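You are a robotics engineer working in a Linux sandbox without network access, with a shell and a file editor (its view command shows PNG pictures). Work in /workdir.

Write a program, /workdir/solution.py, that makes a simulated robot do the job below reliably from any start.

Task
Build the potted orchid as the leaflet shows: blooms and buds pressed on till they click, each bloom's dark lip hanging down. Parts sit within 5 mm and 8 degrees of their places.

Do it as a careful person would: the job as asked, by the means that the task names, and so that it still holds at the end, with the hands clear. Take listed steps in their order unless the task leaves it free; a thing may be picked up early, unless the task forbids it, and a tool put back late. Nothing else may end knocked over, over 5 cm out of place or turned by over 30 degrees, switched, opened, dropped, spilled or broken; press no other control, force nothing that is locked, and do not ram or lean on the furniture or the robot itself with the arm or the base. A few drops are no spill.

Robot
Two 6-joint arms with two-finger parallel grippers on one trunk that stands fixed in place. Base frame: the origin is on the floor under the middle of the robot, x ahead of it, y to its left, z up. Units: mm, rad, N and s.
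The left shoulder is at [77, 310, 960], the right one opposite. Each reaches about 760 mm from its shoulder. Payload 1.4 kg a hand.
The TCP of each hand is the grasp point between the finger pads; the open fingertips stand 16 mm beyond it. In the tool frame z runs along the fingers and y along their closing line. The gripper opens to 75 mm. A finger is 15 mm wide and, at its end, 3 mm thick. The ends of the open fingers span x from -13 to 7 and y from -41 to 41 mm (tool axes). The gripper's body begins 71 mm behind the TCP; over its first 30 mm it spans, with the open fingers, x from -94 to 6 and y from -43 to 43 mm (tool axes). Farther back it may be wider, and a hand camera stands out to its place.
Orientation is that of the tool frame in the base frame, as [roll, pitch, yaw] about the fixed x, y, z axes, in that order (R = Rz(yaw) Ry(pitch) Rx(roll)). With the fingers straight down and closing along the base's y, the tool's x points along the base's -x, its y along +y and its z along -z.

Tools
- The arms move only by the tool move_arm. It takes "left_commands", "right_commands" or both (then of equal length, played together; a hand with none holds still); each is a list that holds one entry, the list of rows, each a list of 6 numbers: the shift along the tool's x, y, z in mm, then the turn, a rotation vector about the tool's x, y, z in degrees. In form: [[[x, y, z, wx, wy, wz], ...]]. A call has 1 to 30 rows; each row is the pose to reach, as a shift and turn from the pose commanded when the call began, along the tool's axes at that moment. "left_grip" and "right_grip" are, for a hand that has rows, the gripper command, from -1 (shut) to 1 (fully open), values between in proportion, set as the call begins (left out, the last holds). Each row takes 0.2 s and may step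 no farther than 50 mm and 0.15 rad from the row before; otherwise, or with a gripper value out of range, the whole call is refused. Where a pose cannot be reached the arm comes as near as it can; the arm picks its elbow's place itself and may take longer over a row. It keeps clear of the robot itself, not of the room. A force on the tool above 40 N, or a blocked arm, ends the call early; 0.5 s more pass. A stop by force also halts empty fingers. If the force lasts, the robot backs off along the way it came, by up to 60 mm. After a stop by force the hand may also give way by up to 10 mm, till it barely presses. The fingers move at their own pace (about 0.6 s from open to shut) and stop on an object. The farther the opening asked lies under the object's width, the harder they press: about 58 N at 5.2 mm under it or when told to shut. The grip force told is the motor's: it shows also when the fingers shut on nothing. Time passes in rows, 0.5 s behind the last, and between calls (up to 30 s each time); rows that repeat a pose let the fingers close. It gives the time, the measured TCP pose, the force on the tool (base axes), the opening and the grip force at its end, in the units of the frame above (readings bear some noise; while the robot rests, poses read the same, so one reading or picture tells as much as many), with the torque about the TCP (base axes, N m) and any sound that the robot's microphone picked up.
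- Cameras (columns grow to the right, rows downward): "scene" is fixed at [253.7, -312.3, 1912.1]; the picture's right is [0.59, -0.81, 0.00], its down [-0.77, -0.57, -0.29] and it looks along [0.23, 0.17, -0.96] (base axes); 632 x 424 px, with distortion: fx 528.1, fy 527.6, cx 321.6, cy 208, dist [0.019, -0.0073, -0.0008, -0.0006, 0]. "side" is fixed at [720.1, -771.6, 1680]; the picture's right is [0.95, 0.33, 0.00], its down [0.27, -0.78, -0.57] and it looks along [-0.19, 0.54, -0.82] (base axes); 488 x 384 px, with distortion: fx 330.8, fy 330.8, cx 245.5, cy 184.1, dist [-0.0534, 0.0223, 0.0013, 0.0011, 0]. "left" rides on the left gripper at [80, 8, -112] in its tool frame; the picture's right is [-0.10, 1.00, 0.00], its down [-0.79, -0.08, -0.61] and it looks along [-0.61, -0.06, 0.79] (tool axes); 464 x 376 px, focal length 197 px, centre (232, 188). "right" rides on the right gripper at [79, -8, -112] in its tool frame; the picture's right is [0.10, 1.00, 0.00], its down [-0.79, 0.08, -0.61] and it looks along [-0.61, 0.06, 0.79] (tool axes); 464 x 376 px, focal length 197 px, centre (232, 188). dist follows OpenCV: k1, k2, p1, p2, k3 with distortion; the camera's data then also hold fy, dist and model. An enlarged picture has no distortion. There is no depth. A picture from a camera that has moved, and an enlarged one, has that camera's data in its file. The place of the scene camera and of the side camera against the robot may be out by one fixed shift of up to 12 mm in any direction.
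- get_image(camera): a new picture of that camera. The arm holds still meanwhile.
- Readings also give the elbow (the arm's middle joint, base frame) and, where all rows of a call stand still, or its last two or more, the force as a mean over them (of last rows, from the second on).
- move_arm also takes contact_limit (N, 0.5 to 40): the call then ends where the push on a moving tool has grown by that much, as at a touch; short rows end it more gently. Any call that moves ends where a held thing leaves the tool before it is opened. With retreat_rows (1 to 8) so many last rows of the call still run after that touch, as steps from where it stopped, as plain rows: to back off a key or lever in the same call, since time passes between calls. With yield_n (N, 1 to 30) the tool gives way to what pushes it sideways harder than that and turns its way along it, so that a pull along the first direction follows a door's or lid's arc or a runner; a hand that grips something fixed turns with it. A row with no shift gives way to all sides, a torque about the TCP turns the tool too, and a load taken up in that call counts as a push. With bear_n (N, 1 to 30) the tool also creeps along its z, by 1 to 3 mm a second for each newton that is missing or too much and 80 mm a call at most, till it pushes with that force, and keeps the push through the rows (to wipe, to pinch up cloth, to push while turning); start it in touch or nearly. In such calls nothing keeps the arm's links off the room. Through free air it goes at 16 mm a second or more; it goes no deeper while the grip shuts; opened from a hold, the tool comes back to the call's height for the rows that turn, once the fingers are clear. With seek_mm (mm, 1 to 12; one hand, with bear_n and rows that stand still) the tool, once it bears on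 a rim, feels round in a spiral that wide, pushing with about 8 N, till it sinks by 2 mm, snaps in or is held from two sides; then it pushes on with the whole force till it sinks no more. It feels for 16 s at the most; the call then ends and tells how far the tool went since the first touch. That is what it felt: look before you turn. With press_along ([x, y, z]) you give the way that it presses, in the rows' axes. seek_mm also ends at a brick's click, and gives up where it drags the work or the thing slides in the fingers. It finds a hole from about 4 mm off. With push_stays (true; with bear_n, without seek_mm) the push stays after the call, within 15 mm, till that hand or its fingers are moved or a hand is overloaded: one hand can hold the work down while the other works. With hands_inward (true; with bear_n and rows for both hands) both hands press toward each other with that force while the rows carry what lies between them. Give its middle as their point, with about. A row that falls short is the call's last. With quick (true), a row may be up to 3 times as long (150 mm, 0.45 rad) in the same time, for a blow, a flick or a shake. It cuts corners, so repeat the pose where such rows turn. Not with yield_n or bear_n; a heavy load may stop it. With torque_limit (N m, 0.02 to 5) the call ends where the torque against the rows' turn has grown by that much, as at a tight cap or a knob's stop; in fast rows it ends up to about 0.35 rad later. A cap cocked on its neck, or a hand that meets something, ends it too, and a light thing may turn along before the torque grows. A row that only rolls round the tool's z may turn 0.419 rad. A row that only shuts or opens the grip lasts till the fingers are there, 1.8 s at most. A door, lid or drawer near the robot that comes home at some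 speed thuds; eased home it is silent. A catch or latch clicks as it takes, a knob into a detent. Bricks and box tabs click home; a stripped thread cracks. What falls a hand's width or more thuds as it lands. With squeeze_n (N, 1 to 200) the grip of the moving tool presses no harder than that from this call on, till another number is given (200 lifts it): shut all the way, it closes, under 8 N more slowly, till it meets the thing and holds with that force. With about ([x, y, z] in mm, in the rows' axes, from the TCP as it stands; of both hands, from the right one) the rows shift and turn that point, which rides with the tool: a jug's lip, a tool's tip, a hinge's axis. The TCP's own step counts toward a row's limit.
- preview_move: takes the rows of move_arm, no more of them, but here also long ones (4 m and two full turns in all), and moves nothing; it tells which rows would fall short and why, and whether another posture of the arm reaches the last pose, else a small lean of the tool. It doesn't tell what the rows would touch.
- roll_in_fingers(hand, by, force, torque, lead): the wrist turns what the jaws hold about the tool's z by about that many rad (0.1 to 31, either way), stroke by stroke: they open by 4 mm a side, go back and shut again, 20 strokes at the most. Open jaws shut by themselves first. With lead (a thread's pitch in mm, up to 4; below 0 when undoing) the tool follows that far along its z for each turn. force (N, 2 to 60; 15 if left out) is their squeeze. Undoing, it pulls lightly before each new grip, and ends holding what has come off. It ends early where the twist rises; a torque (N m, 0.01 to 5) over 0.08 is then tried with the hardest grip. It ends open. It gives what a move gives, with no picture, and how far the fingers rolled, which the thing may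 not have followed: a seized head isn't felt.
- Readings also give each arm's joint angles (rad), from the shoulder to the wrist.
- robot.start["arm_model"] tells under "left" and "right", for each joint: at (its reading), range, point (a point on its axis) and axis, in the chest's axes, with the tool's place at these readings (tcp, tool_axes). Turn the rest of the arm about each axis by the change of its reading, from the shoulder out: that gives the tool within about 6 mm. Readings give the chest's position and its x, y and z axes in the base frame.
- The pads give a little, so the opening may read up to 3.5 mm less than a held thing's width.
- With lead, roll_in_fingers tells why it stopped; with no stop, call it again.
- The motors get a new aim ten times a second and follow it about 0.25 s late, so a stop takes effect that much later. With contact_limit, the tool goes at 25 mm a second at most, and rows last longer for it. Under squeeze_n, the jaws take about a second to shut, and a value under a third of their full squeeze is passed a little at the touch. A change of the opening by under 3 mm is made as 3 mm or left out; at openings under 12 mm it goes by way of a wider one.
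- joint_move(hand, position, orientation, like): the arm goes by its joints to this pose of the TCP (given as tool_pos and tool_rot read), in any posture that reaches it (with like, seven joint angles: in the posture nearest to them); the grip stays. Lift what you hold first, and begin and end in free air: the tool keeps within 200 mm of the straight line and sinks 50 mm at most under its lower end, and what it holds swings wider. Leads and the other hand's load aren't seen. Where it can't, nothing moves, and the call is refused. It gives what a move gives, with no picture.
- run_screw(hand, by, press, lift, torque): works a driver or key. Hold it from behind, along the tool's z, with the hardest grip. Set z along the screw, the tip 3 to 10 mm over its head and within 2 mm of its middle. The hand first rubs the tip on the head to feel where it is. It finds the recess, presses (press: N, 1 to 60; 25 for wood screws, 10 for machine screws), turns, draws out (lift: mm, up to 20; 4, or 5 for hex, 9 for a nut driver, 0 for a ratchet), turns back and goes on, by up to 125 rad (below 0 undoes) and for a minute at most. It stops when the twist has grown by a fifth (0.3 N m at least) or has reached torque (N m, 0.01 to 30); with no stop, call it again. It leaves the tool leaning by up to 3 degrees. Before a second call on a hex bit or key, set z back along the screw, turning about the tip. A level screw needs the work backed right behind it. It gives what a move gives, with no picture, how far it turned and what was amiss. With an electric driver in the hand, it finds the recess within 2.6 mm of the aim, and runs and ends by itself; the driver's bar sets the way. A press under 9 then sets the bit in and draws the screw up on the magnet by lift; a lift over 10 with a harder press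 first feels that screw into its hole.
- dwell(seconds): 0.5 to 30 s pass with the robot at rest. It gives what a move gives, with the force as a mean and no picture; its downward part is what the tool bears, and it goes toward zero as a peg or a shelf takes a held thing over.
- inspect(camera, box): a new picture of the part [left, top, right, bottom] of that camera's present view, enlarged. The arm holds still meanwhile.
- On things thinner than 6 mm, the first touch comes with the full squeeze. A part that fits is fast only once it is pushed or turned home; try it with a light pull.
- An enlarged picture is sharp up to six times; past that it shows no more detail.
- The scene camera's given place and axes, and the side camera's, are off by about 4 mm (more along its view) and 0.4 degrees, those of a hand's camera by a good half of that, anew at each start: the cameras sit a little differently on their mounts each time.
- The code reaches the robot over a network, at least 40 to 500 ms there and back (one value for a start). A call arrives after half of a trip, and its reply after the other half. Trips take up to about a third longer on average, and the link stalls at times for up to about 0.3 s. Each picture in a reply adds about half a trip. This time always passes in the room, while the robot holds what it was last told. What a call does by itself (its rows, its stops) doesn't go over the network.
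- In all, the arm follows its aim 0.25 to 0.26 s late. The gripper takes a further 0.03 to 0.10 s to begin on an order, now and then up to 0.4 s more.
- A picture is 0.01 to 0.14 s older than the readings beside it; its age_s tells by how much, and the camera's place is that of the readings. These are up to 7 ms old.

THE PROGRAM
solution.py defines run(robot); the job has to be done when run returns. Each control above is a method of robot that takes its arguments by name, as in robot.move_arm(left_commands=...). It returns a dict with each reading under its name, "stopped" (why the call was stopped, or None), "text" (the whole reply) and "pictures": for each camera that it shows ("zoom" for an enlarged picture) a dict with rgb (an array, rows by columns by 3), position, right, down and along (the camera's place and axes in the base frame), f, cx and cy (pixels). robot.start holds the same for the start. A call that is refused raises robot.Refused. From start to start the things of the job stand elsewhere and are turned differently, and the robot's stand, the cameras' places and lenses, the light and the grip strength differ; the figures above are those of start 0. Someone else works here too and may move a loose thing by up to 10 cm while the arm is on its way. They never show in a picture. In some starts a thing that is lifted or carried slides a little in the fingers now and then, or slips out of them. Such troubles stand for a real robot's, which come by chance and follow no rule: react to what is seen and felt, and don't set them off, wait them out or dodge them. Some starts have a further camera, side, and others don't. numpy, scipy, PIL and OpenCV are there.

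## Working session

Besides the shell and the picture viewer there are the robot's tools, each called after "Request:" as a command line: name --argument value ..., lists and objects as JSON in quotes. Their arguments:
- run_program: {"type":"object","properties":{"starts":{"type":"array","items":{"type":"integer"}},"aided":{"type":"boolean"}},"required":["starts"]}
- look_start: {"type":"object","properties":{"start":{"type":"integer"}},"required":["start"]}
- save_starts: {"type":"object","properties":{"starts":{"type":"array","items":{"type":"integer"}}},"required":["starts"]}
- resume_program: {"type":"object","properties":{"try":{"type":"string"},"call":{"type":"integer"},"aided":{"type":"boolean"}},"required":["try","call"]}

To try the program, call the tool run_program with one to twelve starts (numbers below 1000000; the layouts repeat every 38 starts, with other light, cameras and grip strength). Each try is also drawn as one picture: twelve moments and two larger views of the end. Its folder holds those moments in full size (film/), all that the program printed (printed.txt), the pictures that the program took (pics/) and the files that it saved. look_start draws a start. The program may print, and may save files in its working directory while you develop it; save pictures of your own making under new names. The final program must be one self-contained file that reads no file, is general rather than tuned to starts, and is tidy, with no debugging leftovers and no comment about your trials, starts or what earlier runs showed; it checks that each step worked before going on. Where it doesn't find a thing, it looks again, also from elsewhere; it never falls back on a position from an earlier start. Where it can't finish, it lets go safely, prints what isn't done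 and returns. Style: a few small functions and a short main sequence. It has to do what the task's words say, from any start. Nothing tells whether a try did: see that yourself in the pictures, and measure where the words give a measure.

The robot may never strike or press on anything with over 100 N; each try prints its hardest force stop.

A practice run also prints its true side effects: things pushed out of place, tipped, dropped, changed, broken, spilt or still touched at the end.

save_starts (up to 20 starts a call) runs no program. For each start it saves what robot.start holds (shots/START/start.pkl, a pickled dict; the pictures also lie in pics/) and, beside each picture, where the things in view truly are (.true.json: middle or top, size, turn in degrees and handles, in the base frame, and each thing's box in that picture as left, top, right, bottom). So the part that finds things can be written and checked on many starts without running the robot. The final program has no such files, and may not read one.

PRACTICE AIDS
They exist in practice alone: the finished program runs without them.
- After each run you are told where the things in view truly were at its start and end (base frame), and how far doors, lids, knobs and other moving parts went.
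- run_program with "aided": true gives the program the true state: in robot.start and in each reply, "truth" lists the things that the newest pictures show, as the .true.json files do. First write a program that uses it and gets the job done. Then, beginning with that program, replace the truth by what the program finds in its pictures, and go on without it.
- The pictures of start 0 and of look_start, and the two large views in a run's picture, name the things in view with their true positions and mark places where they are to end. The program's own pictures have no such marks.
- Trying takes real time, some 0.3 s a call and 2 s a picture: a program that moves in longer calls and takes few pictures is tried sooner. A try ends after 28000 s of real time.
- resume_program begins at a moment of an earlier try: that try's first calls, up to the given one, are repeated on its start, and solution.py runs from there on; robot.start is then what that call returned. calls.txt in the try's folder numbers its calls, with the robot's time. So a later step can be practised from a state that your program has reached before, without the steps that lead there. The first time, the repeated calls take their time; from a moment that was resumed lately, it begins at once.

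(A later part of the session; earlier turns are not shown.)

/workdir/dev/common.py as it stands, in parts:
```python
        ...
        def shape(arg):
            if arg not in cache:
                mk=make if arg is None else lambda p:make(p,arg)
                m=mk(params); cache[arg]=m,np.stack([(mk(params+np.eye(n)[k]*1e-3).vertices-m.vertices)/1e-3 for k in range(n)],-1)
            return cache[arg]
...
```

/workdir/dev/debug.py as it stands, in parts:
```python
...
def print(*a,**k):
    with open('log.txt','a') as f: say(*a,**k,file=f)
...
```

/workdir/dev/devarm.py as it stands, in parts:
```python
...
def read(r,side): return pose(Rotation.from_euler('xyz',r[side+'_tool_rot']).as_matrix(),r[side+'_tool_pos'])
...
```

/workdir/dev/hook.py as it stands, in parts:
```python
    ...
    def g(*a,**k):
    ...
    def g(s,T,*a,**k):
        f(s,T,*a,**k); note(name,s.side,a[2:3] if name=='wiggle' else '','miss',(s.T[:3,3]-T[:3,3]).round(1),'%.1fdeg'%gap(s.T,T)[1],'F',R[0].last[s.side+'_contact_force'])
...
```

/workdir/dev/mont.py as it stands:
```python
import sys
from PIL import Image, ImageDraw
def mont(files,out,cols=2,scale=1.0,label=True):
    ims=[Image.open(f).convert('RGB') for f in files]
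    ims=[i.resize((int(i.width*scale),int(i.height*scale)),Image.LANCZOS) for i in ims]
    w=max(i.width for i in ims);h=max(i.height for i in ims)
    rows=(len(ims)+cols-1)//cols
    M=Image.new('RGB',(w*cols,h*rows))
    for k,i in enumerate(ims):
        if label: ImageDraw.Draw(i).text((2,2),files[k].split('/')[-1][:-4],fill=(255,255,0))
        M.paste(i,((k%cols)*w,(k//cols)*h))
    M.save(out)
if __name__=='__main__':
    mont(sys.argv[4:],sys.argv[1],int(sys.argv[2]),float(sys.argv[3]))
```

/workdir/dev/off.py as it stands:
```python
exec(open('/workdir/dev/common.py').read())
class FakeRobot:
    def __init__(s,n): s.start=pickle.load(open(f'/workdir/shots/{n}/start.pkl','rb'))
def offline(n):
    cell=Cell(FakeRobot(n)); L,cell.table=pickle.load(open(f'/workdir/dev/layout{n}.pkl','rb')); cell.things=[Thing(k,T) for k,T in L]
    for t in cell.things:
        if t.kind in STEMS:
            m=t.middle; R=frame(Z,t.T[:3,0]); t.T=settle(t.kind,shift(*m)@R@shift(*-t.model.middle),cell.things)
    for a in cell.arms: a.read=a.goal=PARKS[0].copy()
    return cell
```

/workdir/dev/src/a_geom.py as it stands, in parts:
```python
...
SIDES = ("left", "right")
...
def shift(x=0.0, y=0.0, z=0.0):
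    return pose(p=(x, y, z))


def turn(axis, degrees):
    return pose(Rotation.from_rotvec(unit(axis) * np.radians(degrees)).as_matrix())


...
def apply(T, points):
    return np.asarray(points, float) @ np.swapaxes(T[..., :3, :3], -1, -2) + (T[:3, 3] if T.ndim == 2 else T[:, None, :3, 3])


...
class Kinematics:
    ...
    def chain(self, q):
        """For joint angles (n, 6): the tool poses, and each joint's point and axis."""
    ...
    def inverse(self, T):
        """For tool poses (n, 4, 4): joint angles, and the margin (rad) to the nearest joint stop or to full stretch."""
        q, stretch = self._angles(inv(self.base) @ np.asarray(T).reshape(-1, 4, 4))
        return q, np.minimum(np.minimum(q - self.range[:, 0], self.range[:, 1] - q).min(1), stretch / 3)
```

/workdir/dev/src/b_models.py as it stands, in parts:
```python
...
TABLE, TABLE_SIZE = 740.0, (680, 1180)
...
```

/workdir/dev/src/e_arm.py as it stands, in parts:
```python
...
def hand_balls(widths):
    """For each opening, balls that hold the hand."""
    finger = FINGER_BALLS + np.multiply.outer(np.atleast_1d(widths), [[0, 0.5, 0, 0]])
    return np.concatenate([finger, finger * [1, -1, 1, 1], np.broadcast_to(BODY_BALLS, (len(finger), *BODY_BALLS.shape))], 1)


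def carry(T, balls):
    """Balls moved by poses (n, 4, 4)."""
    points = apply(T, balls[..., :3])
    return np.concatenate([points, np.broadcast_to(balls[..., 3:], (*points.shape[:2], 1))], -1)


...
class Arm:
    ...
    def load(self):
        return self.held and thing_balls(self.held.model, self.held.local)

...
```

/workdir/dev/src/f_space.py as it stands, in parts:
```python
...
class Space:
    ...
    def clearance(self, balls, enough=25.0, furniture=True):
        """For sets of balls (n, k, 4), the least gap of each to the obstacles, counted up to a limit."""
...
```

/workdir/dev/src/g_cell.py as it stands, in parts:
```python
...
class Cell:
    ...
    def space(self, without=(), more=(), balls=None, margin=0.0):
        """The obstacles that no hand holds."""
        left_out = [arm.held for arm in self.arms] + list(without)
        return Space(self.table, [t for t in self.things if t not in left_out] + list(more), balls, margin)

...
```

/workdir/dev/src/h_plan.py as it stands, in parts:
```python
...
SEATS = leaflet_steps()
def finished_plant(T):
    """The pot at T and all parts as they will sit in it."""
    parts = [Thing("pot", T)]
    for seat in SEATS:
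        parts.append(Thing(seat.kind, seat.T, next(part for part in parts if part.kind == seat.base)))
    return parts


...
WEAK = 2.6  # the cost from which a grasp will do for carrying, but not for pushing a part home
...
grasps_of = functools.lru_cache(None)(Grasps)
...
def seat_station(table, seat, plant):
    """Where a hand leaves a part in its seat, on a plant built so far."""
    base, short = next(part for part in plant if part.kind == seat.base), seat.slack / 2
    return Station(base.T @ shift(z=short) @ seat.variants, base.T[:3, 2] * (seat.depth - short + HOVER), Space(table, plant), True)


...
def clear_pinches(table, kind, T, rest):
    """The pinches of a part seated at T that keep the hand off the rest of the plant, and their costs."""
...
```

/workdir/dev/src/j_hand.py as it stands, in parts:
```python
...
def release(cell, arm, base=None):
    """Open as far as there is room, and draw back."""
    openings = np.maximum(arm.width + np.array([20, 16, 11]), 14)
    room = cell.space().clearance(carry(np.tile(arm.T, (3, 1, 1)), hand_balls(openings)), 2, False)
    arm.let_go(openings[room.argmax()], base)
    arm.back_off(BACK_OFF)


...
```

```bash
cd /workdir/runs/033_start7; python ../../dev/mont.py /tmp/m.png 2 0.8 f1191.jpg f1198.jpg f1203.jpg f1315.jpg f1322.jpg f1357.jpg f1379.jpg f1392.jpg; sed -n '/\[1308|/,/\[1340|/p' log.txt | grep -v offset | cut -c1-150
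```

```text
  [1308|2783] locate True bloom 0.94 [-0.2  0.1 -1.5 -0.  -0.1 -0.1]
 [1308|2783] put_in left #17 bloom
  [1311|2802] watch right 0.1
   [1313|2810] -> True cpu 0.3
  [1315|2810] locate True short spike 0.78 [-1.  -1.8  0.2  0.8  0.8  0.7] bloom 0.84 [ 0.1 -0.1  0.1 -0.3 -0.1 -0.2]
  [1317|2816] approach left  miss [-0.2 -0.1 -0.3] 0.2deg F [-4.4, 10.2, 3.9]
  [1319|2816] locate True short spike 0.76 [ 0.6  0.1 -0.9  0.1 -0.2  0. ] bloom 0.89 [-0.2  0.  -0.2 -0.1  0.1  0.2]
  [1320|2821] wiggle left (0,) miss [-0.5  1.5  1.4] 0.3deg F [-5.4, 9.7, 3.7]
  [1322|2821] locate True short spike 0.31 [ 0.  0. -0.  0.  0. -0.] bloom 0.87 [-0.5  0.  -0.8 -0.   0.2 -0. ]
  [1325|2829] approach left  miss [-1.6 -0.3 -3.7] 0.5deg F [-4.0, 7.3, 1.2]
  [1327|2829] locate True short spike 0.76 [ 0.7  0.3 -0.5 -0.1  1.4  0.3] bloom 0.89 [ 0.6  0.   0.7  0.1 -0.3 -0.1]
  [1330|2837] approach left  miss [1.1 0.7 2. ] 0.5deg F [-4.2, 9.0, 2.4]
  [1332|2837] locate True short spike 0.77 [-0.6 -0.5  0.2 -0.1 -0.  -0.1] bloom 0.89 [-0.  -0.   0.  -0.1  0.1  0.1]
  [1333|2840] approach left  miss [-0.8  0.3  0.3] 0.2deg F [-5.6, 9.4, 2.4]
  [1335|2840] locate True short spike 0.75 [ 0.1  0.5  0.1  0.   0.  -0.1] bloom 0.92 [-0.  -0.  -0.  -0.1  0.   0. ]
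  [1336|2846] wiggle left (0,) miss [-0.   0.4  2.5] 0.4deg F [-3.8, 8.3, 2.5]
  [1338|2846] locate True short spike 0.30 [0. 0. 0. 0. 0. 0.] bloom 0.90 [-0.6  0.  -1.   0.1  0.2  0.1]
  [1341|2854] approach left  miss [-0.2 -0.2 -0.4] 0.5deg F [-5.1, 9.3, 1.7]
  [1343|2854] locate True short spike 0.29 [0. 0. 0. 0. 0. 0.] bloom 0.86 [ 0.2 -0.1  0.3 -0.1 -0.1 -0.1]
  [1344|2860] wiggle left (0,) miss [-0.6  0.2  2.4] 0.1deg F [-4.2, 5.0, 0.7]
  [1346|2860] locate True short spike 0.25 [0. 0. 0. 0. 0. 0.] bloom 0.87 [-0.1  0.  -0.1  0.2  0.1  0. ]
  [1347|2865] wiggle left (0,) miss [-0.7  1.5  3.4] 0.5deg F [-3.7, 7.0, 2.5]
  [1349|2865] locate True short spike 0.23 [0. 0. 0. 0. 0. 0.] bloom 0.89 [ 0.1 -0.   0.  -0.1 -0.1 -0.1]
  [1352|2873] approach left  miss [ 0.3 -0.6  1.1] 0.8deg F [-2.3, 5.2, -1.0]
  [1354|2873] locate True short spike 0.77 [ 0.2  0.8 -0.7 -0.1 -1.3 -0.1] bloom 0.91 [ 0.6 -0.   0.9 -0.  -0.2  0. ]
  [1355|2877] approach left  miss [-0.5  0.   0.1] 0.4deg F [-3.0, 3.8, -1.2]
  [1357|2877] locate True short spike 0.77 [ 0.2  0.1 -0.4  0.1 -0.   0. ] bloom 0.93 [ 0.1  0.   0.  -0.  -0.   0. ]
  [1358|2882] wiggle left (0,) miss [ 0.8 -0.  10.3] 0.8deg F [-1.8, 4.6, 1.1]
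  [1360|2882] locate True short spike 0.75 [-0.7 -0.3  0.6 -0.1  0.2  0. ] bloom 0.89 [ 0.2 -0.   0.3  0.1 -0.  -0.1]
  [1363|2890] approach left  miss [ 0.3 -0.6  3.6] 0.4deg F [-4.0, 8.6, 1.0]
  [1365|2890] locate True short spike 0.75 [ 0.5 -0.1  0.4  1.   1.   0.1] bloom 0.88 [-0.3  0.  -0.4 -0.   0.   0. ]
  [1368|2898] approach left  miss [-0.8  1.4 -7. ] 0.9deg F [-3.9, 7.9, 1.6]
  [1370|2898] locate True short spike 0.75 [ 0.2 -0.6 -0.3 -0.3 -1.2 -0.1] bloom 0.88 [ 0.   0.   0.1  0.1 -0.   0.1]
  [1373|2906] approach left  miss [-0.2  0.8 -2.6] 0.4deg F [-3.1, 5.7, 0.2]
  [1375|2906] locate True short spike 0.72 [ 0.2  0.5 -0.4  0.  -0.   0. ] bloom 0.89 [-0.  -0.  -0.  -0.   0.  -0.2]
  [1377|2911] approach left  miss [-0.2  0.6  0.1] 0.1deg F [-3.4, 4.8, 0.4]
  [1379|2911] locate True short spike 0.72 [-0.1  0.2  0.   0.  -0.   0. ] bloom 0.90 [ 0.1 -0.   0.1 -0.1 -0.2  0. ]
  [1380|2917] wiggle left (0,) miss [ 0.1 -0.5 11.4] 1.7deg F [-4.1, 7.8, 1.5]
  [1382|2917] locate True short spike 0.73 [-0.9 -0.3 -0.1 -0.   0.1 -0. ] bloom 0.87 [ 0.1 -0.   0.2  0.1  0.1 -0. ]
  [1385|2925] approach left  miss [ 1.1 -0.7  6.5] 0.6deg F [-5.8, 8.0, 2.5]
  [1387|2925] locate True short spike 0.75 [ 0.7 -0.6  0.  -0.1 -0.2 -0. ] bloom 0.91 [-0.1  0.1 -0.1  0.1 -0.1 -0.1]
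  [1390|2932] approach left  miss [ 0.9  1.7 -6. ] 0.8deg F [-5.2, 8.9, 2.0]
  [1392|2932] locate True short spike 0.74 [ 0.5  0.1  0.2 -0.1  0.   0. ] bloom 0.92 [ 0.1  0.   0.2  0.1 -0.1  0.2]
  [1395|2940] approach left  miss [ 0.5 -0.1 -1.8] 0.4deg F [-4.8, 9.1, 1.6]
  [1397|2940] locate True short spike 0.75 [-0.2  0.3  0.2 -0.   0.  -0. ] bloom 0.88 [-0.1 -0.  -0.2 -0.1  0.  -0.2]
  [1400|2947] approach left  miss [ 1.   0.4 -0.6] 0.2deg F [-2.9, 5.7, 0.3]
  [1402|2947] locate True short spike 0.75 [-0.1  0.5  0.   0.  -0.   0. ] bloom 0.90 [ 0.1 -0.   0.1 -0.1 -0.   0.1]
  [1403|2953] wiggle left (0,) miss [-1.5 -1.   6.4] 0.6deg F [-2.6, 3.9, 1.3]
  [1405|2953] locate True short spike 0.76 [-1.  -0.4 -0.3 -0.2  0.2  0. ] bloom 0.93 [ 0.2 -0.1  0.3 -0.1  0.  -0.2]
  [1408|2961] approach left  miss [0.2 0.  6.2] 0.4deg F [-5.6, 8.3, 1.8]
  [1410|2961] locate True short spike 0.77 [ 0.1 -0.3  0.6 -0.1 -1.3  1.1] bloom 0.89 [-0.1  0.1 -0.1  0.1 -0.   0.1]
  [1413|2968] approach left  miss [-1.6 -1.2  4.1] 0.7deg F [-5.3, 5.9, 3.1]
  [1415|2968] locate True short spike 0.37 [-0.2 -0.8  0.4 -0.1 -2.3  0.3] bloom 0.57 [ 0.   0.  -0.1 -0.  -0.1  0.1]
  [1418|2976] approach left  miss [-3.1 -1.6  3.2] 1.4deg F [-4.3, 5.2, 4.3]
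  [1420|2976] locate True short spike 0.34 [-0.5 -0.5  1.4 -0.2 -2.5 -0.1] bloom 0.56 [-0.4  0.1 -0.5  0.2  0.2  0. ]
  [1423|2984] approach left  miss [-0.2 -2.   3.8] 0.9deg F [-3.9, 7.3, 5.4]
  [1425|2984] locate True short spike 0.35 [-0.1 -0.6  0.5 -0.2 -1.7 -0. ] bloom 0.58 [-0.  -0.   0.  -0.2  0.1 -0. ]
  [1428|2991] approach left  miss [  1.4   3.2 -10.5] 2.2deg F [-4.2, 6.2, 0.8]
  [1430|2991] locate True short spike 0.05 [-0.  0.  0. -0.  0. -0.] bloom 0.67 [-0.5  0.  -0.8  0.1  0.1 -0. ]
  [1433|2999] approach left  miss [-1.2  0.5 -3.1] 0.1deg F [-3.0, 5.8, 0.5]
  [1435|2999] locate True short spike 0.06 [-0.  0.  0. -0.  0. -0.] bloom 0.71 [-0.   0.   0.  -0.2  0.1  0.1]
  [1438|3007] approach left  miss [1.3 0.3 3.6] 0.4deg F [-4.7, 6.6, 1.0]
  [1440|3007] locate True short spike 0.06 [-0.  0.  0. -0.  0. -0.] bloom 0.57 [-0.1 -0.  -0.1  0.   0.  -0.1]
  [1443|3014] approach left  miss [-0.2 -1.2  4.2] 0.7deg F [-5.4, 8.5, 2.8]
  [1444|3016] TROUBLE the bloom doesn't go in
build_step: the bloom doesn't go in
[1444|3016] recover
 [1444|3016] check_hold left
  [1445|3016] locate True bloom 0.92 [ 0.5 -0.   0.6  0.1 -0.4  0.1]
 [1445|3016] lay_down left T[373. 539. 743.]
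  [1447|3032] check_hold left
   [1448|3032] locate True bloom 0.92 [ 0.2  0.1  0.3  0.3  0.1 -0.1]
  [1449|3036] enter left  miss [ 0.7  1.2 -1.8] 0.5deg F [-1.0, -0.3, 2.1]
  [1449|3036] release left
 [1451|3039] search
[1462|3052] build_step #17 bloom
 [1462|3052] examine right bloom@[ 275 -265  750] T[ 276. -266.  760.]
  [1466|3067] locate True bloom 0.43 [  3.2  -3.3  -9.2 -11.3  -0.3  -0.9]
 [1466|3067] grasp right bloom@[ 272 -265  740] 298
  [1469|3074] approach right  miss [-0.7  0.9 -0.4] 0.5deg F [0.7, -1.7, 3.6]
  [1472|3079] enter right  miss [ 1.2 -0.8  4.1] 0.3deg F [1.0, -5.7, 17.2]
  [1474|3082] shut right 20 N width 41.8
  [1474|3082] take right bloom tcp in thing [ 4.9  3.7 28.7] z [ 0.05 -0.1  -0.99] y [-0.98 -0.17 -0.03] tilt 17
 [1475|3085] check_hold right
  [1476|3085] locate True bloom 0.43 [ 0.2 -1.8 -0.5  0.6  0.3 -2.6]
 [1476|3085] put_in right #17 bloom
  [1478|3093] watch left 0.1
   [1480|3103] -> True cpu 1.1
  [1482|3103] locate False short spike 0.64 [ 1.7  2.5 -0.5 -0.1  6.3 -1.2] bloom 0.30 [ 0.  0.  0. -0. -0.  0.]
  [1483|3105] TROUBLE the bloom isn't seen at its seat
build_step: the bloom isn't seen at its seat
CHECKPOINT c_end call 1483 t 3106 pics 378 cpu 148 real 2721
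Traceback (most recent call last):
  File "solution.py", line 2361, in guarded
    try: f(*a)
         ~^^^^
  File "solution.py", line 2409, in go_on
    attempt(cell,build_step,seat,tries=2)
    ~~~~~~~^^^^^^^^^^^^^^^^^^^^^^^^^^^^^^
  File "solution.py", line 2374, in attempt
    if time.time()-T00>LIMIT['real']: checkpoint(cell,'c_end'); raise RuntimeError('time')
                                                                ^^^^^^^^^^^^^^^^^^^^^^^^^^
RuntimeError: time
```

View /tmp/m.png

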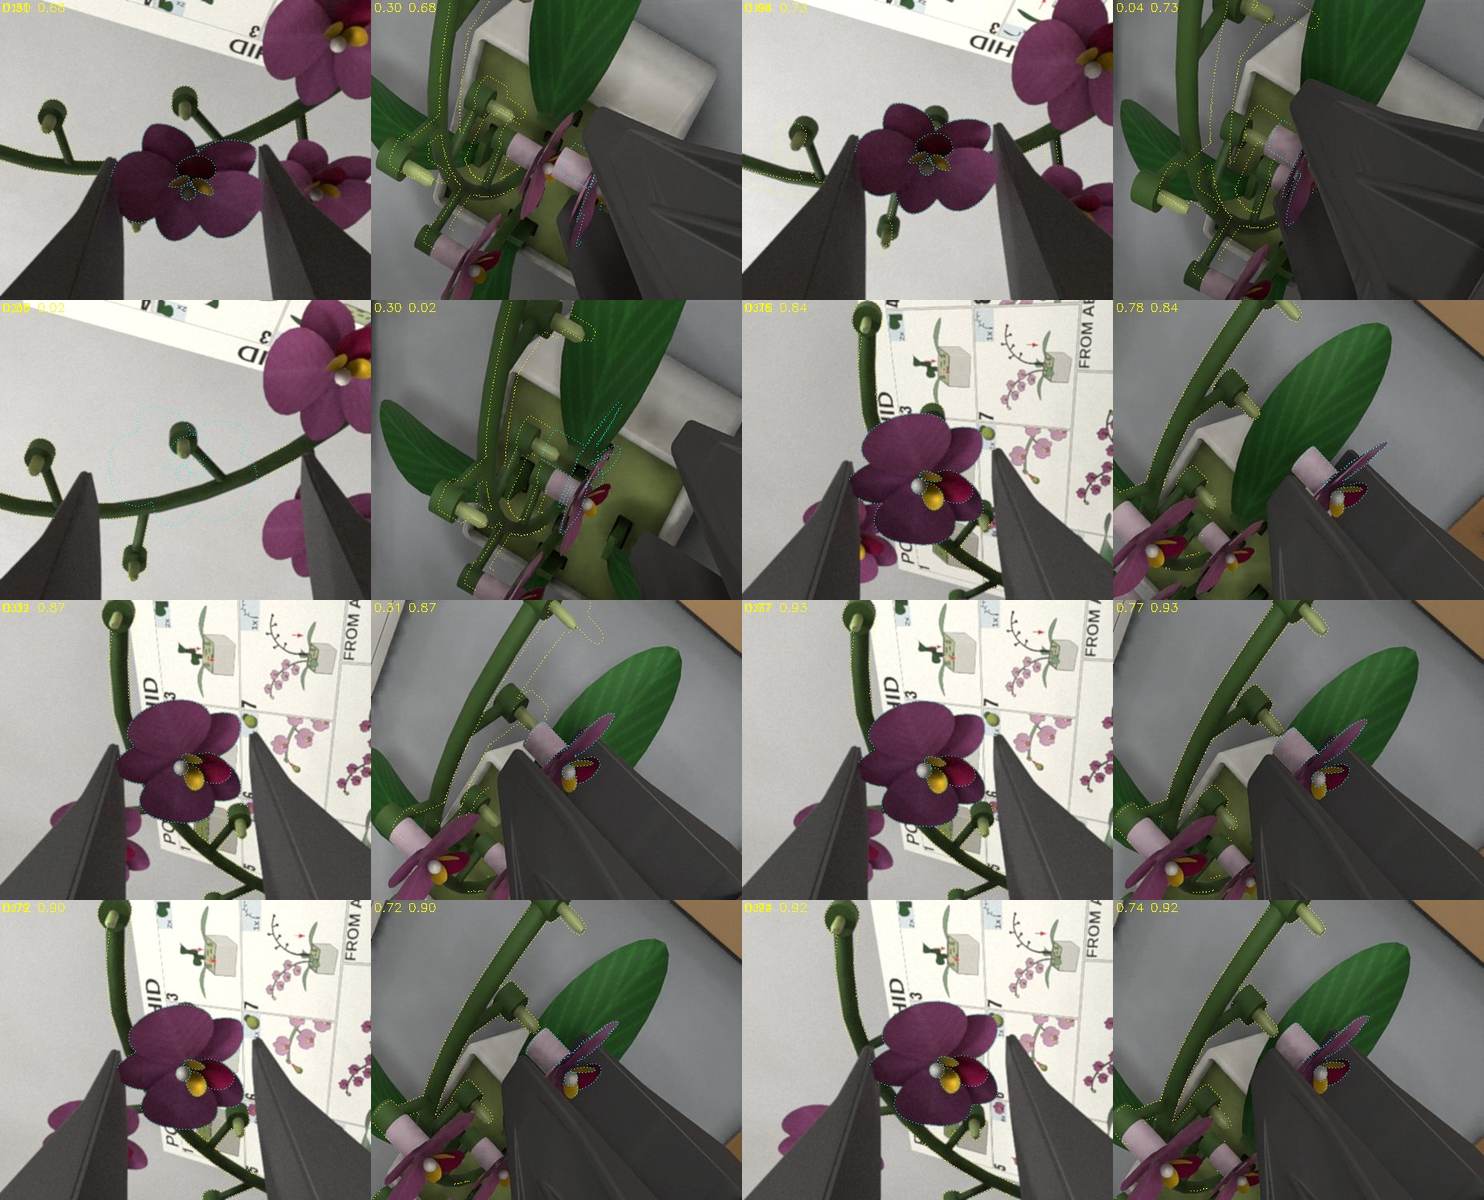

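```bash
cd /workdir
cat > dev/g5.py <<'E'
exec(open('/workdir/dev/off.py').read())
tr=pickle.load(open('/workdir/runs/033_start7/trace.pkl','rb'))
for n in (566,609,700,1140,1195,1250,1320,1358,1380):
    r=min(tr,key=lambda r:abs(r[0]-n)); print(r[0],r[1],r[3])
cell=offline(3); A=cell.arms; print(A[0].kin.range.T)
plant=finished_plant(shift(z=TABLE)); far=(np.array([-900,-900]),np.array([900,900]))
pegs=[clear_pinches(far,p.kind,p.T,plant[:i]) for i,p in enumerate(plant) if p.kind in('bloom','bud')]
def free(i,rest):
    seat=SEATS[i]; st=seat_station(far,seat,rest); g=grasps_of(seat.kind); k=np.flatnonzero(g.cost<WEAK); P=st.poses[0]@g.T[k]
    for out,back,least in (0,0,-2.6),(0,40,4),(1,0,2),(0,4,0),(0,18,1.5),(.5,0,1):
        b=carry(shift(*out*st.away)@P@shift(z=-back),hand_balls(g.release[k])); ok=(st.space.clearance(b,6,False)>least)&((b[...,2]-b[...,3]).min(1)>TABLE+3); P,k=P[ok],k[ok]
    return P,g.cost[k],st.away
L={'0 first':free(0,plant[:1]),'1 second':free(1,plant[:2]),'1 first':free(1,plant[:1]),'0 second':free(0,[plant[0],plant[2]]),'3':free(3,plant[:4]),'2':free(2,plant[:3])}
B=[free(i,plant[:i+1]) for i,s in enumerate(SEATS) if s.kind=='bloom']
def m(T,P,c,away=None):
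    out=[]
    for a in A:
        q,mg=a.kin.inverse(T@P)
        if away is not None: mg=np.minimum(mg,a.kin.inverse(T@shift(*away)@P)[1]+0.04)
        out.append((mg-0.03*c).max())
    return max(out)
ys=range(-180,151,30)
for yaw in (0,10,-10):
  print('yaw',yaw,'   y:',' '.join('%16d'%y for y in ys))
  for x in (460,490,520,545):
    row=[]
    for y in ys:
        T=shift(x,y)@turn(Z,yaw); l={k:m(T,*v) for k,v in L.items()}
        row.append('%3.0f %3.0f %3.0f %3.0f|'%tuple(100*np.array([min(m(T,*p) for p in pegs),min(m(T,*b) for b in B),max(min(l['0 first'],l['1 second']),min(l['1 first'],l['0 second'])),l['3']])))
    print('   x',x,'  ',' '.join(row))
E
python dev/g5.py
```

```text
566 left [ 0.97  0.77  2.02 -1.25  2.53 -0.37]
609 left [ 1.1   0.87  1.77 -1.15  2.76 -1.67]
700 right [ 0.99  0.67  2.07 -1.26  2.59 -0.71]
1141 right [ 0.76  0.44  2.38 -1.2   2.44 -0.95]
1196 left [ 1.1   0.94  1.46 -0.88  2.66  0.28]
1250 left [ 1.14  0.91  1.54 -1.12  2.8   1.12]
1320 left [ 1.12  1.04  1.38 -0.93  2.69  1.48]
1358 left [ 1.12  1.03  1.35 -0.9   2.69  1.49]
1380 left [ 1.12  1.04  1.37 -0.96  2.7   1.47]
[[-2.58 -1.54  0.03 -1.54  0.03 -2.06]
 [ 3.02  2.06  3.05  1.54  3.11  2.06]]
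yaw 0    y:             -180             -150             -120              -90              -60              -30                0               30               60               90              120              150
   x 460     36  63  39  38|  35  61  38  36|  37  62  36  34|  37  62  33  31|  31  63  30  27|  28  63  27  23|  25  63  22  16|  20  63  27  22|  14  63  30  27|   3  63  33  31|   7  62  36  34|  13  63  38  36|
   x 490     30  62  33  32|  29  62  31  30|  31  63  29  27|  33  63  27  24|  29  63  23  19|  21  63  19  12|  16  63  11  -3|  10  63  18  12|  -5  63  23  19|   0  63  27  24|   6  62  29  27|  12  63  31  30|
   x 520     24  61  25  25|  22  59  24  22|  22  62  25  19|  26  61  18  13|  26  61  12   1|  15  61   6  -7|   2  63  -0 -11|  -8  61   5  -7| -12  60  12  -2|  -4  61  18  13|   8  62  25  19|  14  60  24  22|
   x 545     16  59  17  16|  15  57  14  12|  18  59  20   4|  19  58  19  -4|  21  58  13  -9|  16  59   7 -12|   4  60   2 -16|  -7  59   7 -12| -13  58  13  -9| -14  58  19  -4| -15  60  20   4|  -4  58  15  12|
yaw 10    y:             -180             -150             -120              -90              -60              -30                0               30               60               90              120              150
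   x 460     35  63  38  39|  34  62  39  37|  32  61  38  34|  30  62  34  31|  27  62  29  27|  30  63  25  23|  30  63  24  16|  21  64  28  22|   8  63  32  27|  -3  63  35  31| -10  62  37  34|  -4  61  39  36|
   x 490     29  63  31  32|  28  63  32  30|  26  63  31  27|  23  63  29  24|  20  63  27  19|  21  64  23  12|  21  63  17  -3|  23  63  21  11|  12  62  25  19|   1  62  28  24|  -9  63  31  27|  -1  61  33  30|
   x 520     21  63  24  25|  21  63  24  22|  18  62  23  19|  14  63  21  13|  11  62  18   2|  16  62  15  -7|  17  62   8 -11|  13  61   6  -7|  15  59  15  -2|   4  59  20  13|  -6  60  23  18|  -3  58  25  22|
   x 545     12  63  15  17|  13  61  16  12|   7  61  13   5|  -3  61   9  -4|   3  59   2  -8|  11  59  -4 -12|  14  60  -8 -16|  11  58  -8 -13|   6  56  -3  -9|   7  57   7  -4|  -3  57  13   3| -10  56  17  12|
yaw -10    y:             -180             -150             -120              -90              -60              -30                0               30               60               90              120              150
   x 460     39  61  40  38|  39  61  39  36|  37  61  37  34|  36  63  35  31|  34  62  32  27|  31  62  28  22|  27  63  24  16|  23  63  25  23|  17  63  29  27|  15  63  33  31|  21  63  38  34|  27  61  39  36|
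   x 490     36  58  34  32|  34  60  33  30|  32  62  31  27|  30  62  28  24|  27  62  25  19|  24  64  21  11|  20  64  17  -3|  14  63  23  12|  10  63  27  19|  18  63  29  24|  20  63  31  27|  24  63  32  30|
   x 520     30  56  27  25|  30  58  25  22|  25  59  23  19|  22  59  20  13|  19  59  15  -2|  15  60   6  -7|   9  63   8 -11|  -6  62  15  -7|  -9  61  18   1|  -1  62  21  13|  10  63  23  19|  16  61  24  22|
   x 545     26  57  20  16|  24  57  17  12|  18  57  14   3|  14  57   7  -4|   9  57  -3  -9|   1  58  -8 -12|  -8  59  -8 -16| -11  59  -4 -12| -13  59   1  -9| -14  60   9  -4| -15  61  13   4|  -1  59  16  12|
```

```bash
cd /workdir && cat > dev/g6.py <<'E'
import pickle,sys,numpy as np
np.set_printoptions(precision=0,suppress=True,linewidth=200)
tr=pickle.load(open('/workdir/runs/%s/trace.pkl'%sys.argv[1],'rb')); a,b=int(sys.argv[2]),int(sys.argv[3]); prev={}
for n,side,cmd,read,w,F in tr:
    if a<=n<=b: print(n,side[0],'cmd-read',(cmd[-1]-read)*1000,'moved',(read-prev.get(side,read))*1000,'cmd last step',(cmd[-1]-cmd[max(len(cmd)-5,0)])*1000,len(cmd),F)
    prev[side]=read
E
python dev/g6.py 033_start7 1316 1390; grep TXT runs/033_start7/log.txt | grep -v heard | head; ls runs/033_start7/film | head -20; grep -c . runs/033_start7/calls.txt; sed -n '1356,1360p' runs/033_start7/calls.txt | cut -c1-300
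```

```text
1316 l cmd-read [ -6.  27. -19.  13. -16.  -6.] moved [-34.  48. -43. -53. -11. -33.] cmd last step [-13.  10. -22.  44. -42.  -8.] 8 [-4.5, 10.1, 3.9]
1317 l cmd-read [ -6.  25. -20.  21. -13.  -5.] moved [ -4.   7.  -4. -10.  -4.  -2.] cmd last step [-29.  44. -48.  43. -43. -29.] 7 [-4.4, 10.2, 3.9]
1320 l cmd-read [ -6.  31. -28. -12.  11.  -8.] moved [-11.   4. -13.   2. -10.  -7.] cmd last step [ -2.   2.  -3. -32.  31.  -2.] 20 [-5.4, 9.7, 3.7]
1323 l cmd-read [ -5.  19. -18.  16. -19.  12.] moved [11.  0. 15. -6. 10.  0.] cmd last step [-29.  44. -49.  46. -42.  29.] 8 [-4.8, 8.5, 2.7]
1324 l cmd-read [ -4.  13. -15.  18. -16.  12.] moved [-0.  1. -2. -6. -7. -3.] cmd last step [-29.  42. -48.  45. -44.  27.] 7 [-5.3, 7.7, 0.6]
1325 l cmd-read [ -7.   7. -17.  25. -20.  19.] moved [ 4. -0.  5. -5.  5. -7.] cmd last step [-29.  40. -47.  46. -43.  27.] 7 [-4.0, 7.3, 1.2]
1328 l cmd-read [ -7.  19. -23.  11. -17.  -6.] moved [ -4.  -1. -38.  58.  23.  24.] cmd last step [-30.  10. -21.  11. -44. -29.] 7 [-5.2, 8.0, 2.3]
1329 l cmd-read [ -6.  26. -25.  12. -12.  -6.] moved [ -2.   1.  -3. -11.  -4.   0.] cmd last step [-30.  40. -49.  44. -44. -30.] 7 [-5.7, 8.8, 2.9]
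1330 l cmd-read [ -4.  26. -25.  21. -12.  -6.] moved [-1.  8. -3. -8.  5. -0.] cmd last step [-30.  43. -50.  44. -42. -30.] 7 [-4.2, 9.0, 2.4]
1333 l cmd-read [ -7.  24. -27.  28. -16.  -1.] moved [  3.   1.   7.  -8.   1. -10.] cmd last step [-29.  43. -50.  46. -42. -30.] 7 [-5.6, 9.4, 2.4]
1336 l cmd-read [ -7.  27. -25. -11.   9.  -1.] moved [-12.   7. -25.  16.  -9.  -0.] cmd last step [ -2.   2.  -4. -34.  34.  -1.] 20 [-3.8, 8.3, 2.5]
1339 l cmd-read [ -5.  18. -31.  26. -12.  -4.] moved [10.  1. 26. -7.  0.  3.] cmd last step [-29.  43. -51.  49. -43. -28.] 8 [-4.1, 7.9, 1.4]
1340 l cmd-read [ -5.  14. -24.  26. -11.  -6.] moved [  2.  -1. -10.  -1.   1.   0.] cmd last step [-29.  41. -52.  49. -42. -29.] 7 [-4.5, 7.9, 1.9]
1341 l cmd-read [ -7.   9. -17.  27. -20.  -7.] moved [ 2.  1. -2. -1. 11. -1.] cmd last step [-29.  40. -50.  49. -41. -30.] 7 [-5.1, 9.3, 1.7]
1344 l cmd-read [ -7.  18. -25. -12.  14.  -5.] moved [-12.  -1.  -9.   5. -17.  -6.] cmd last step [ -2.   2.  -3. -35.  35.  -1.] 20 [-4.2, 5.0, 0.7]
1347 l cmd-read [ -7.  22. -30. -12.  10.  10.] moved [ -9.  -0. -10.  19.  -6.  14.] cmd last step [ -2.   1.  -3. -31.  36.   1.] 20 [-3.7, 7.0, 2.5]
1350 l cmd-read [ -8.   4. -24.  25. -21.  -5.] moved [ 22.   0.  23. -12.  23.  -7.] cmd last step [-30.  38. -48.  50. -44. -30.] 9 [-3.1, 6.8, 0.5]
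1351 l cmd-read [ -4.  -0. -29.   9. -11.  -7.] moved [ -6.  -2.   3.  14. -15.   2.] cmd last step [-30.  36. -49.  49. -46. -30.] 7 [-3.2, 5.5, -1.8]
1352 l cmd-read [ -4.  -4. -25.  29.  -9.  -5.] moved [  3.  -0.  -9. -34.   6.  -3.] cmd last step [-29.  34. -51.  44. -43. -30.] 7 [-2.3, 5.2, -1.0]
1355 l cmd-read [ -6.  -2. -25.  17. -16.  -2.] moved [ -0. -20.  27.  13. -12.  -2.] cmd last step [-29.  33. -51.  50. -13. -30.] 8 [-3.0, 3.8, -1.2]
1358 l cmd-read [ -5.  15. -22. -25.  14.  -1.] moved [-14.  -4. -23.   6. -16.  -2.] cmd last step [ -2.   2.  -4. -33.  34.  -1.] 20 [-1.8, 4.6, 1.1]
1361 l cmd-read [ -7.   3. -31.  38. -18.  -3.] moved [ 11.  -4.  45. -38.  14.  10.] cmd last step [-29.  33. -50.  48. -43. -28.] 8 [-4.4, 5.6, -0.2]
1362 l cmd-read [ -9.   8. -29.  32. -18.  -2.] moved [ 1. -2. -7. 23. -1. -1.] cmd last step [-30.  34. -52.  54. -44. -28.] 7 [-4.2, 7.4, 0.8]
1363 l cmd-read [ -8.  12. -26.  29. -17.  -4.] moved [-2.  1. -2.  0. -2.  3.] cmd last step [-30.  36. -51.  54. -44. -28.] 7 [-4.0, 8.6, 1.0]
1366 l cmd-read [ -7.  23. -15.  23. -18.  13.] moved [  6.  18. -31. -48.  26. -40.] cmd last step [-30.   9. -21.  54. -44.  29.] 8 [-5.5, 9.4, 2.9]
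1367 l cmd-read [ -5.  18.  -8.  19. -13.   9.] moved [-1. 16.  5. -3. -6.  0.] cmd last step [-30.  40. -45.  52. -44.  27.] 7 [-5.3, 10.7, 4.3]
1368 l cmd-read [ -5.  16. -21.  12. -13.   4.] moved [ 2. -0. 20.  3.  4.  2.] cmd last step [-29.  39. -43.  51. -43.  26.] 7 [-3.9, 7.9, 1.6]
1371 l cmd-read [ -5.   4. -21.  25. -10.  15.] moved [ -3.  -6.  17.  -8. -24.  -2.] cmd last step [-29.  39. -47.  48. -13.   8.] 8 [-5.0, 7.3, 0.2]
1372 l cmd-read [ -7.   3. -17.  19. -14.  10.] moved [ 3. -9. -8. 15.  7. 12.] cmd last step [-29.  35. -49.  51. -42.  27.] 7 [-2.3, 3.1, -0.4]
1373 l cmd-read [ -6.   0. -21.  26. -14.  17.] moved [ -2.  -1.   8. -12.  -3. -10.] cmd last step [-30.  34. -48.  49. -43.  26.] 7 [-3.1, 5.7, 0.2]
1376 l cmd-read [ -5.   1. -23.  12. -16.   7.] moved [-1. -3. -1. 17. -0. 17.] cmd last step [-30.  33. -49.  51. -43.  28.] 7 [-3.4, 5.6, -0.1]
1377 l cmd-read [ -5.   3. -28.  21. -15.  11.] moved [  1.  -2.   1. -18.  -3. -10.] cmd last step [-29.  33. -50.  48. -43.  25.] 7 [-3.4, 4.8, 0.4]
1380 l cmd-read [ -6.  15. -21. -12.  10.   6.] moved [-10.  -1. -32.   9.  -3.   5.] cmd last step [ -2.   2.  -3. -33.  34.  -1.] 20 [-4.1, 7.8, 1.5]
1383 l cmd-read [ -6.  10. -27.  36. -15.  21.] moved [ 12.   3.  12.  -9.   7. -12.] cmd last step [-29.  34. -52.  50. -43.  26.] 8 [-4.6, 7.4, 1.3]
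1384 l cmd-read [ -6.  17. -20.  18. -14.  13.] moved [-1.  0. -8. 31. -1. 17.] cmd last step [-29.  36. -52.  55. -43.  30.] 7 [-4.5, 8.8, 1.2]
1385 l cmd-read [ -4.  25. -18.  17.  -9.  15.] moved [ -2.  -1.   4. -12.  -4.  -7.] cmd last step [-29.  39. -50.  50. -43.  28.] 7 [-5.8, 8.0, 2.5]
1388 l cmd-read [ -5.  26. -23.  13. -12.   7.] moved [ 3.  5.  5.  9.  5. 13.] cmd last step [-29.  41. -49.  49. -41.  28.] 7 [-3.4, 6.4, 2.3]
1389 l cmd-read [ -9.  22. -17.  27. -21.  15.] moved [  4.   8.  -8. -18.   9. -13.] cmd last step [-29.  43. -50.  48. -41.  26.] 7 [-5.9, 10.1, 2.7]
1390 l cmd-read [ -5.  20. -28.  19. -15.   9.] moved [ -7.  -1.  14.  19. -14.  11.] cmd last step [-30.  42. -48.  51. -44.  28.] 7 [-5.2, 8.9, 2.0]
00_0s.png
01_76s.png
02_134s.png
03_289s.png
04_480s.png
05_742s.png
06_1024s.png
07_1276s.png
08_1578s.png
09_2158s.png
10_2657s.png
11_3106s.png
1483
1356 2877.4 s inspect
1357 2877.8 s inspect
1358 2882.9 s move_arm
1359 2883.2 s inspect
1360 2883.6 s inspect
```

View /workdir/runs/033_start7/film.png

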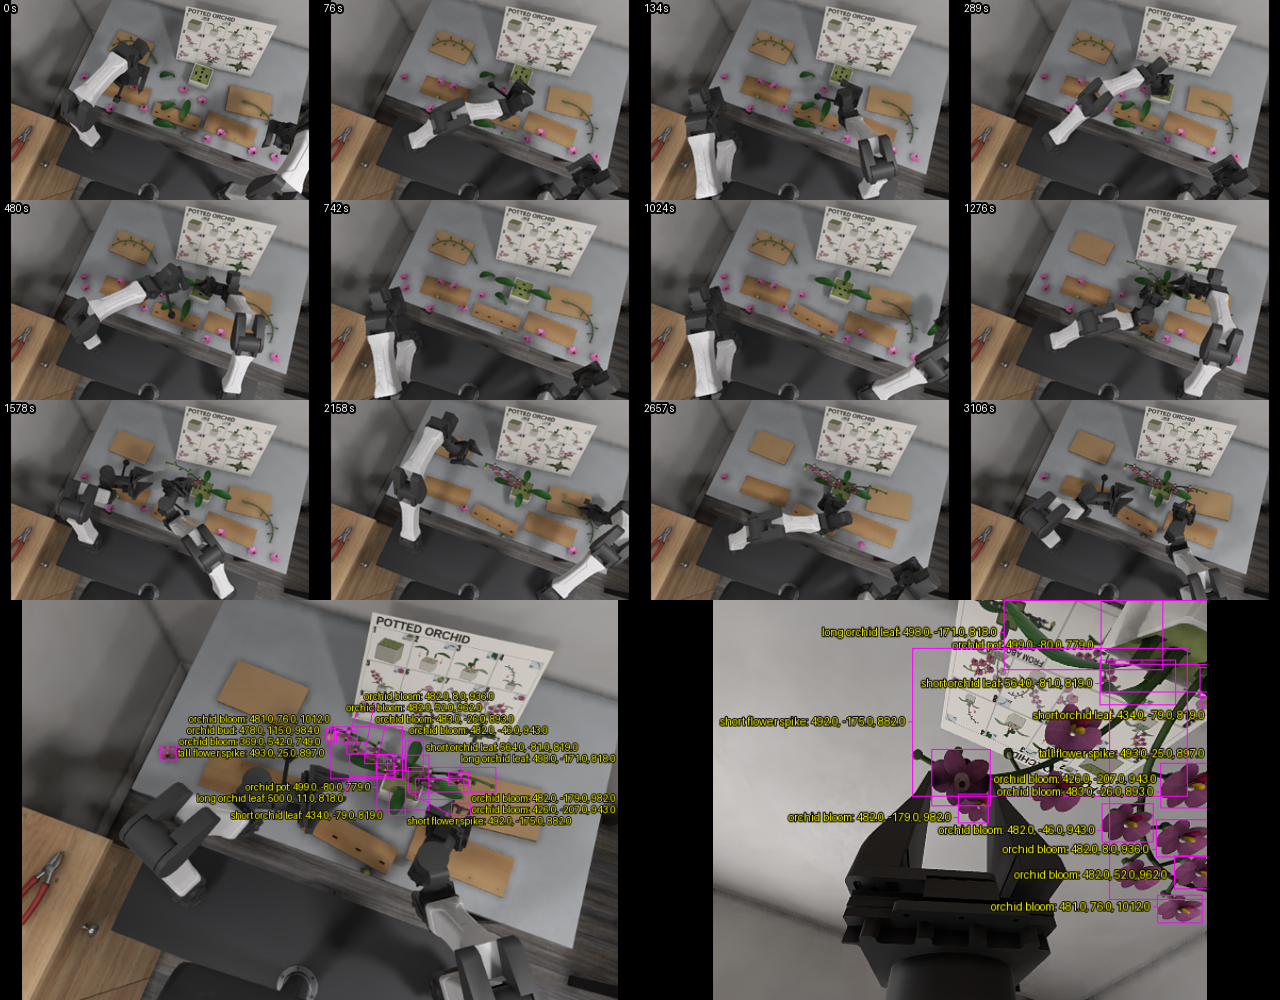

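```bash
cd /workdir && cat > dev/g7.py <<'E'
exec(open('/workdir/dev/off.py').read())
import glob
cell=offline(3); K={a.side:a.nominal for a in cell.arms}
def levers(kin,q):
    T,p,ax=kin.chain(q); p,ax,T=p[0],ax[0],T[0]
    pts=np.array([(p[1]+p[2])/2,(p[2]+p[3])/2,p[4],apply(T,-130*Z)]); m=np.array([1.2,1.0,0.6,0.8]); first=[1,2,3,5]
    return np.array([sum(m[k]*9.8*(np.cross(pts[k]-p[j],-Z)@ax[j])/1000 for k in range(4) if j<=first[k]) for j in range(6)])
for run in sorted(glob.glob('/workdir/runs/03[2-9]*/trace.pkl')+glob.glob('/workdir/runs/026*/trace.pkl')):
  tr=pickle.load(open(run,'rb'))
  for side in SIDES:
    rows=[[] for _ in range(6)]; prev=None
    for n,s,cmd,read,w,F in tr:
        if s!=side: continue
        if prev is not None and len(cmd)>2:
            tau=levers(K[side],read); c=np.r_[[prevc],cmd]
            for j in range(6):
                d=np.diff(c[:,j]); nz=np.flatnonzero(np.abs(d)>2e-4)
                if not len(nz): continue
                sg=np.sign(d[nz[-1]]); rev=[i for i in nz if np.sign(d[i])!=sg]; run_=abs(c[-1,j]-c[rev[-1]+1 if rev else 0,j])
                if run_>0.085 and np.abs(d[nz[-1]])<0.03: rows[j].append((sg,tau[j],(cmd[-1,j]-read[j])*1000))
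        prev,prevc=read,cmd[-1]
    out=[]
    for j in range(6):
        r=np.array(rows[j])
        if len(r)<15: continue
        A=np.c_[r[:,0],r[:,0]*np.abs(r[:,1]),r[:,1],np.ones(len(r))][:,[0,3] if j in(0,5) else [0,1,2,3]]
        x=least_squares(lambda x:A@x-r[:,2],np.zeros(A.shape[1]),loss='soft_l1',f_scale=4).x; e=A@x-r[:,2]
        A0=A[:,[0,-1]]; x0=least_squares(lambda x:A0@x-r[:,2],np.zeros(2),loss='soft_l1',f_scale=4).x
        out.append('J%d %s|%.1f (%.0f %.0f|%.1f)'%(j+1,' '.join('%.1f'%v for v in x),1.48*np.median(np.abs(e)),*x0,1.48*np.median(np.abs(A0@x0-r[:,2]))))
    if out: print(run[14:24],side[0],len(rows[1]),'  '.join(out))
print(levers(K['left'],np.array([1.12,1.04,1.38,-.93,2.69,1.48])),levers(K['left'],np.array([0,.1,1.7,1.3,1.57,0])))
E
python dev/g7.py
```

```text
026_start2 l 13 J4 6.2 9.1 -2.1 2.5|4.6 (13 -0|7.0)
026_start2 r 39 J1 0.6 1.7|13.0 (1 2|13.0)  J2 -45.2 7.4 13.9 -51.5|18.9 (63 38|29.5)  J3 1313.9 -259.5 -238.2 1201.6|17.3 (126 118|48.1)  J4 -21.9 132.5 329.3 -297.6|58.5 (13 -144|180.6)  J5 -53.3 286.5 18.0 5.8|48.2 (2 -5|26.4)  J6 -17.1 21.8|117.7 (-17 22|117.7)
026_start3 l 20 J2 1.9 2.4 -0.6 2.4|2.8 (23 -1|6.1)  J3 31.4 -3.0 1.1 -10.6|3.8 (17 -5|4.2)
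026_start3 r 70 J1 5.8 -0.2|2.1 (6 -0|2.1)  J2 5.7 1.9 -0.3 0.6|3.2 (22 -1|4.7)  J3 -3.1 3.9 1.6 -10.6|4.2 (15 -3|4.5)  J4 10.8 8.1 -2.6 1.3|3.4 (13 0|3.7)  J5 13.5 2.6 -1.1 0.5|4.4 (14 1|4.3)  J6 11.3 1.1|3.2 (11 1|3.2)
026_start6 l 19 J1 8.3 2.0|3.5 (8 2|3.5)  J2 3.0 2.4 -0.7 0.5|4.7 (21 -2|9.2)  J3 -29.4 8.9 -8.2 40.0|5.4 (17 -3|8.1)  J4 13.5 8.1 11.5 -6.6|6.0 (17 0|7.2)
026_start6 r 41 J1 64.4 -58.0|114.6 (64 -58|114.6)  J2 50.1 0.6 -3.3 -6.2|84.7 (53 -34|88.3)  J3 -245.2 70.9 121.7 -524.2|56.4 (136 113|60.0)  J4 1.9 28.5 1.1 15.7|44.5 (21 15|47.3)  J5 39.9 -99.5 -55.4 -0.4|41.5 (27 7|42.5)  J6 14.2 6.1|35.2 (14 6|35.2)
026_start7 l 34 J1 7.8 -1.3|3.4 (8 -1|3.4)  J2 3.1 2.1 -0.8 1.9|4.0 (20 -4|6.6)  J3 -12.5 6.1 0.8 -7.4|5.0 (18 -3|6.4)  J4 7.1 11.3 1.7 1.9|5.0 (13 4|7.1)  J5 14.8 -3.2 -1.2 -1.4|5.0 (14 -2|5.1)
026_start7 r 53 J1 5.4 -0.6|2.8 (5 -1|2.8)  J2 6.0 2.2 -0.7 2.7|3.8 (19 0|7.4)  J3 -9.9 5.6 -3.1 11.5|4.0 (17 -5|4.1)  J4 8.0 12.1 4.9 -0.3|8.3 (17 3|9.2)  J5 16.9 -1.3 -13.0 -0.7|4.4 (18 -1|4.9)  J6 12.3 -0.9|3.5 (12 -1|3.5)
032_start3 l 69 J1 5.9 2.4|2.2 (6 2|2.2)  J2 4.7 2.1 -0.6 2.8|2.9 (20 -1|5.7)  J3 0.7 3.1 -1.1 0.6|3.8 (15 -5|3.9)  J4 9.7 6.9 -2.4 2.1|6.1 (14 0|7.1)  J5 14.8 -3.3 -5.7 -0.7|3.5 (14 -0|3.6)  J6 9.8 0.9|4.6 (10 1|4.6)
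032_start3 r 65 J1 6.2 0.3|1.7 (6 0|1.7)  J2 4.0 2.2 -0.5 0.4|3.5 (21 -1|6.3)  J3 19.1 -0.6 0.3 -5.1|4.6 (16 -3|4.6)  J4 12.3 4.2 1.8 0.5|5.2 (15 1|5.5)  J5 13.5 3.3 -14.7 -2.0|2.7 (14 -2|4.3)  J6 10.7 -0.4|4.2 (11 -0|4.2)
032_start6 l 20 J1 6.8 -0.3|2.6 (7 -0|2.6)  J2 10.9 1.7 -1.1 8.4|3.9 (24 1|6.2)  J3 -20.0 7.6 -0.2 -4.9|4.0 (18 -6|5.2)  J4 11.0 7.0 7.5 -3.9|4.0 (15 0|5.9)
032_start6 r 55 J1 4.7 0.4|2.4 (5 0|2.4)  J2 9.1 1.7 -1.2 7.6|3.2 (25 -3|4.5)  J3 27.8 -2.6 1.1 -7.5|4.1 (15 -2|4.2)  J4 8.5 10.6 -0.8 0.3|4.7 (14 -1|5.7)  J5 12.9 3.8 -8.9 0.0|4.8 (13 -0|4.6)  J6 9.3 0.2|3.0 (9 0|3.0)
032_start7 l 60 J1 6.5 0.7|2.5 (7 1|2.5)  J2 1.2 2.5 -0.3 0.7|4.0 (19 1|8.9)  J3 -16.8 6.9 -5.5 24.0|4.3 (18 -4|4.8)  J4 9.4 6.4 3.5 -0.3|5.6 (13 1|5.5)  J5 14.1 -1.1 1.1 0.6|4.4 (14 1|4.5)  J6 10.1 -0.2|4.1 (10 -0|4.1)
032_start7 r 84 J1 6.1 -1.3|2.4 (6 -1|2.4)  J2 6.7 2.0 -0.5 2.1|4.3 (23 -1|7.3)  J3 -2.6 4.0 -4.3 17.7|5.5 (17 -3|5.9)  J4 7.5 12.6 6.7 -4.3|5.1 (14 -1|6.1)  J5 13.4 15.3 -8.8 -1.1|3.2 (15 -2|4.1)  J6 12.7 -2.7|4.4 (13 -3|4.4)
033_start7 l 53 J1 6.6 0.4|3.4 (7 0|3.4)  J2 4.0 2.1 -0.5 2.6|5.1 (17 3|9.3)  J3 -9.4 5.3 -2.6 10.1|6.4 (16 -3|7.3)  J4 10.7 5.0 1.7 0.3|5.2 (13 1|4.9)  J5 13.7 4.1 -1.6 -0.0|4.5 (14 0|4.2)  J6 10.9 -1.4|3.6 (11 -1|3.6)
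033_start7 r 44 J1 6.6 -0.9|2.6 (7 -1|2.6)  J2 6.4 2.1 -0.7 0.1|4.2 (17 -1|8.8)  J3 6.0 2.6 -1.1 1.3|4.4 (18 -4|5.6)  J4 6.3 11.2 2.3 0.6|5.4 (12 1|9.8)  J5 15.7 -5.6 -10.7 0.7|3.6 (14 1|4.8)  J6 13.6 -3.0|4.3 (14 -3|4.3)
[ 0.   11.97  5.28  1.43  0.01 -0.34] [ 0.    5.41  4.64 -0.06 -0.   -0.  ]
```

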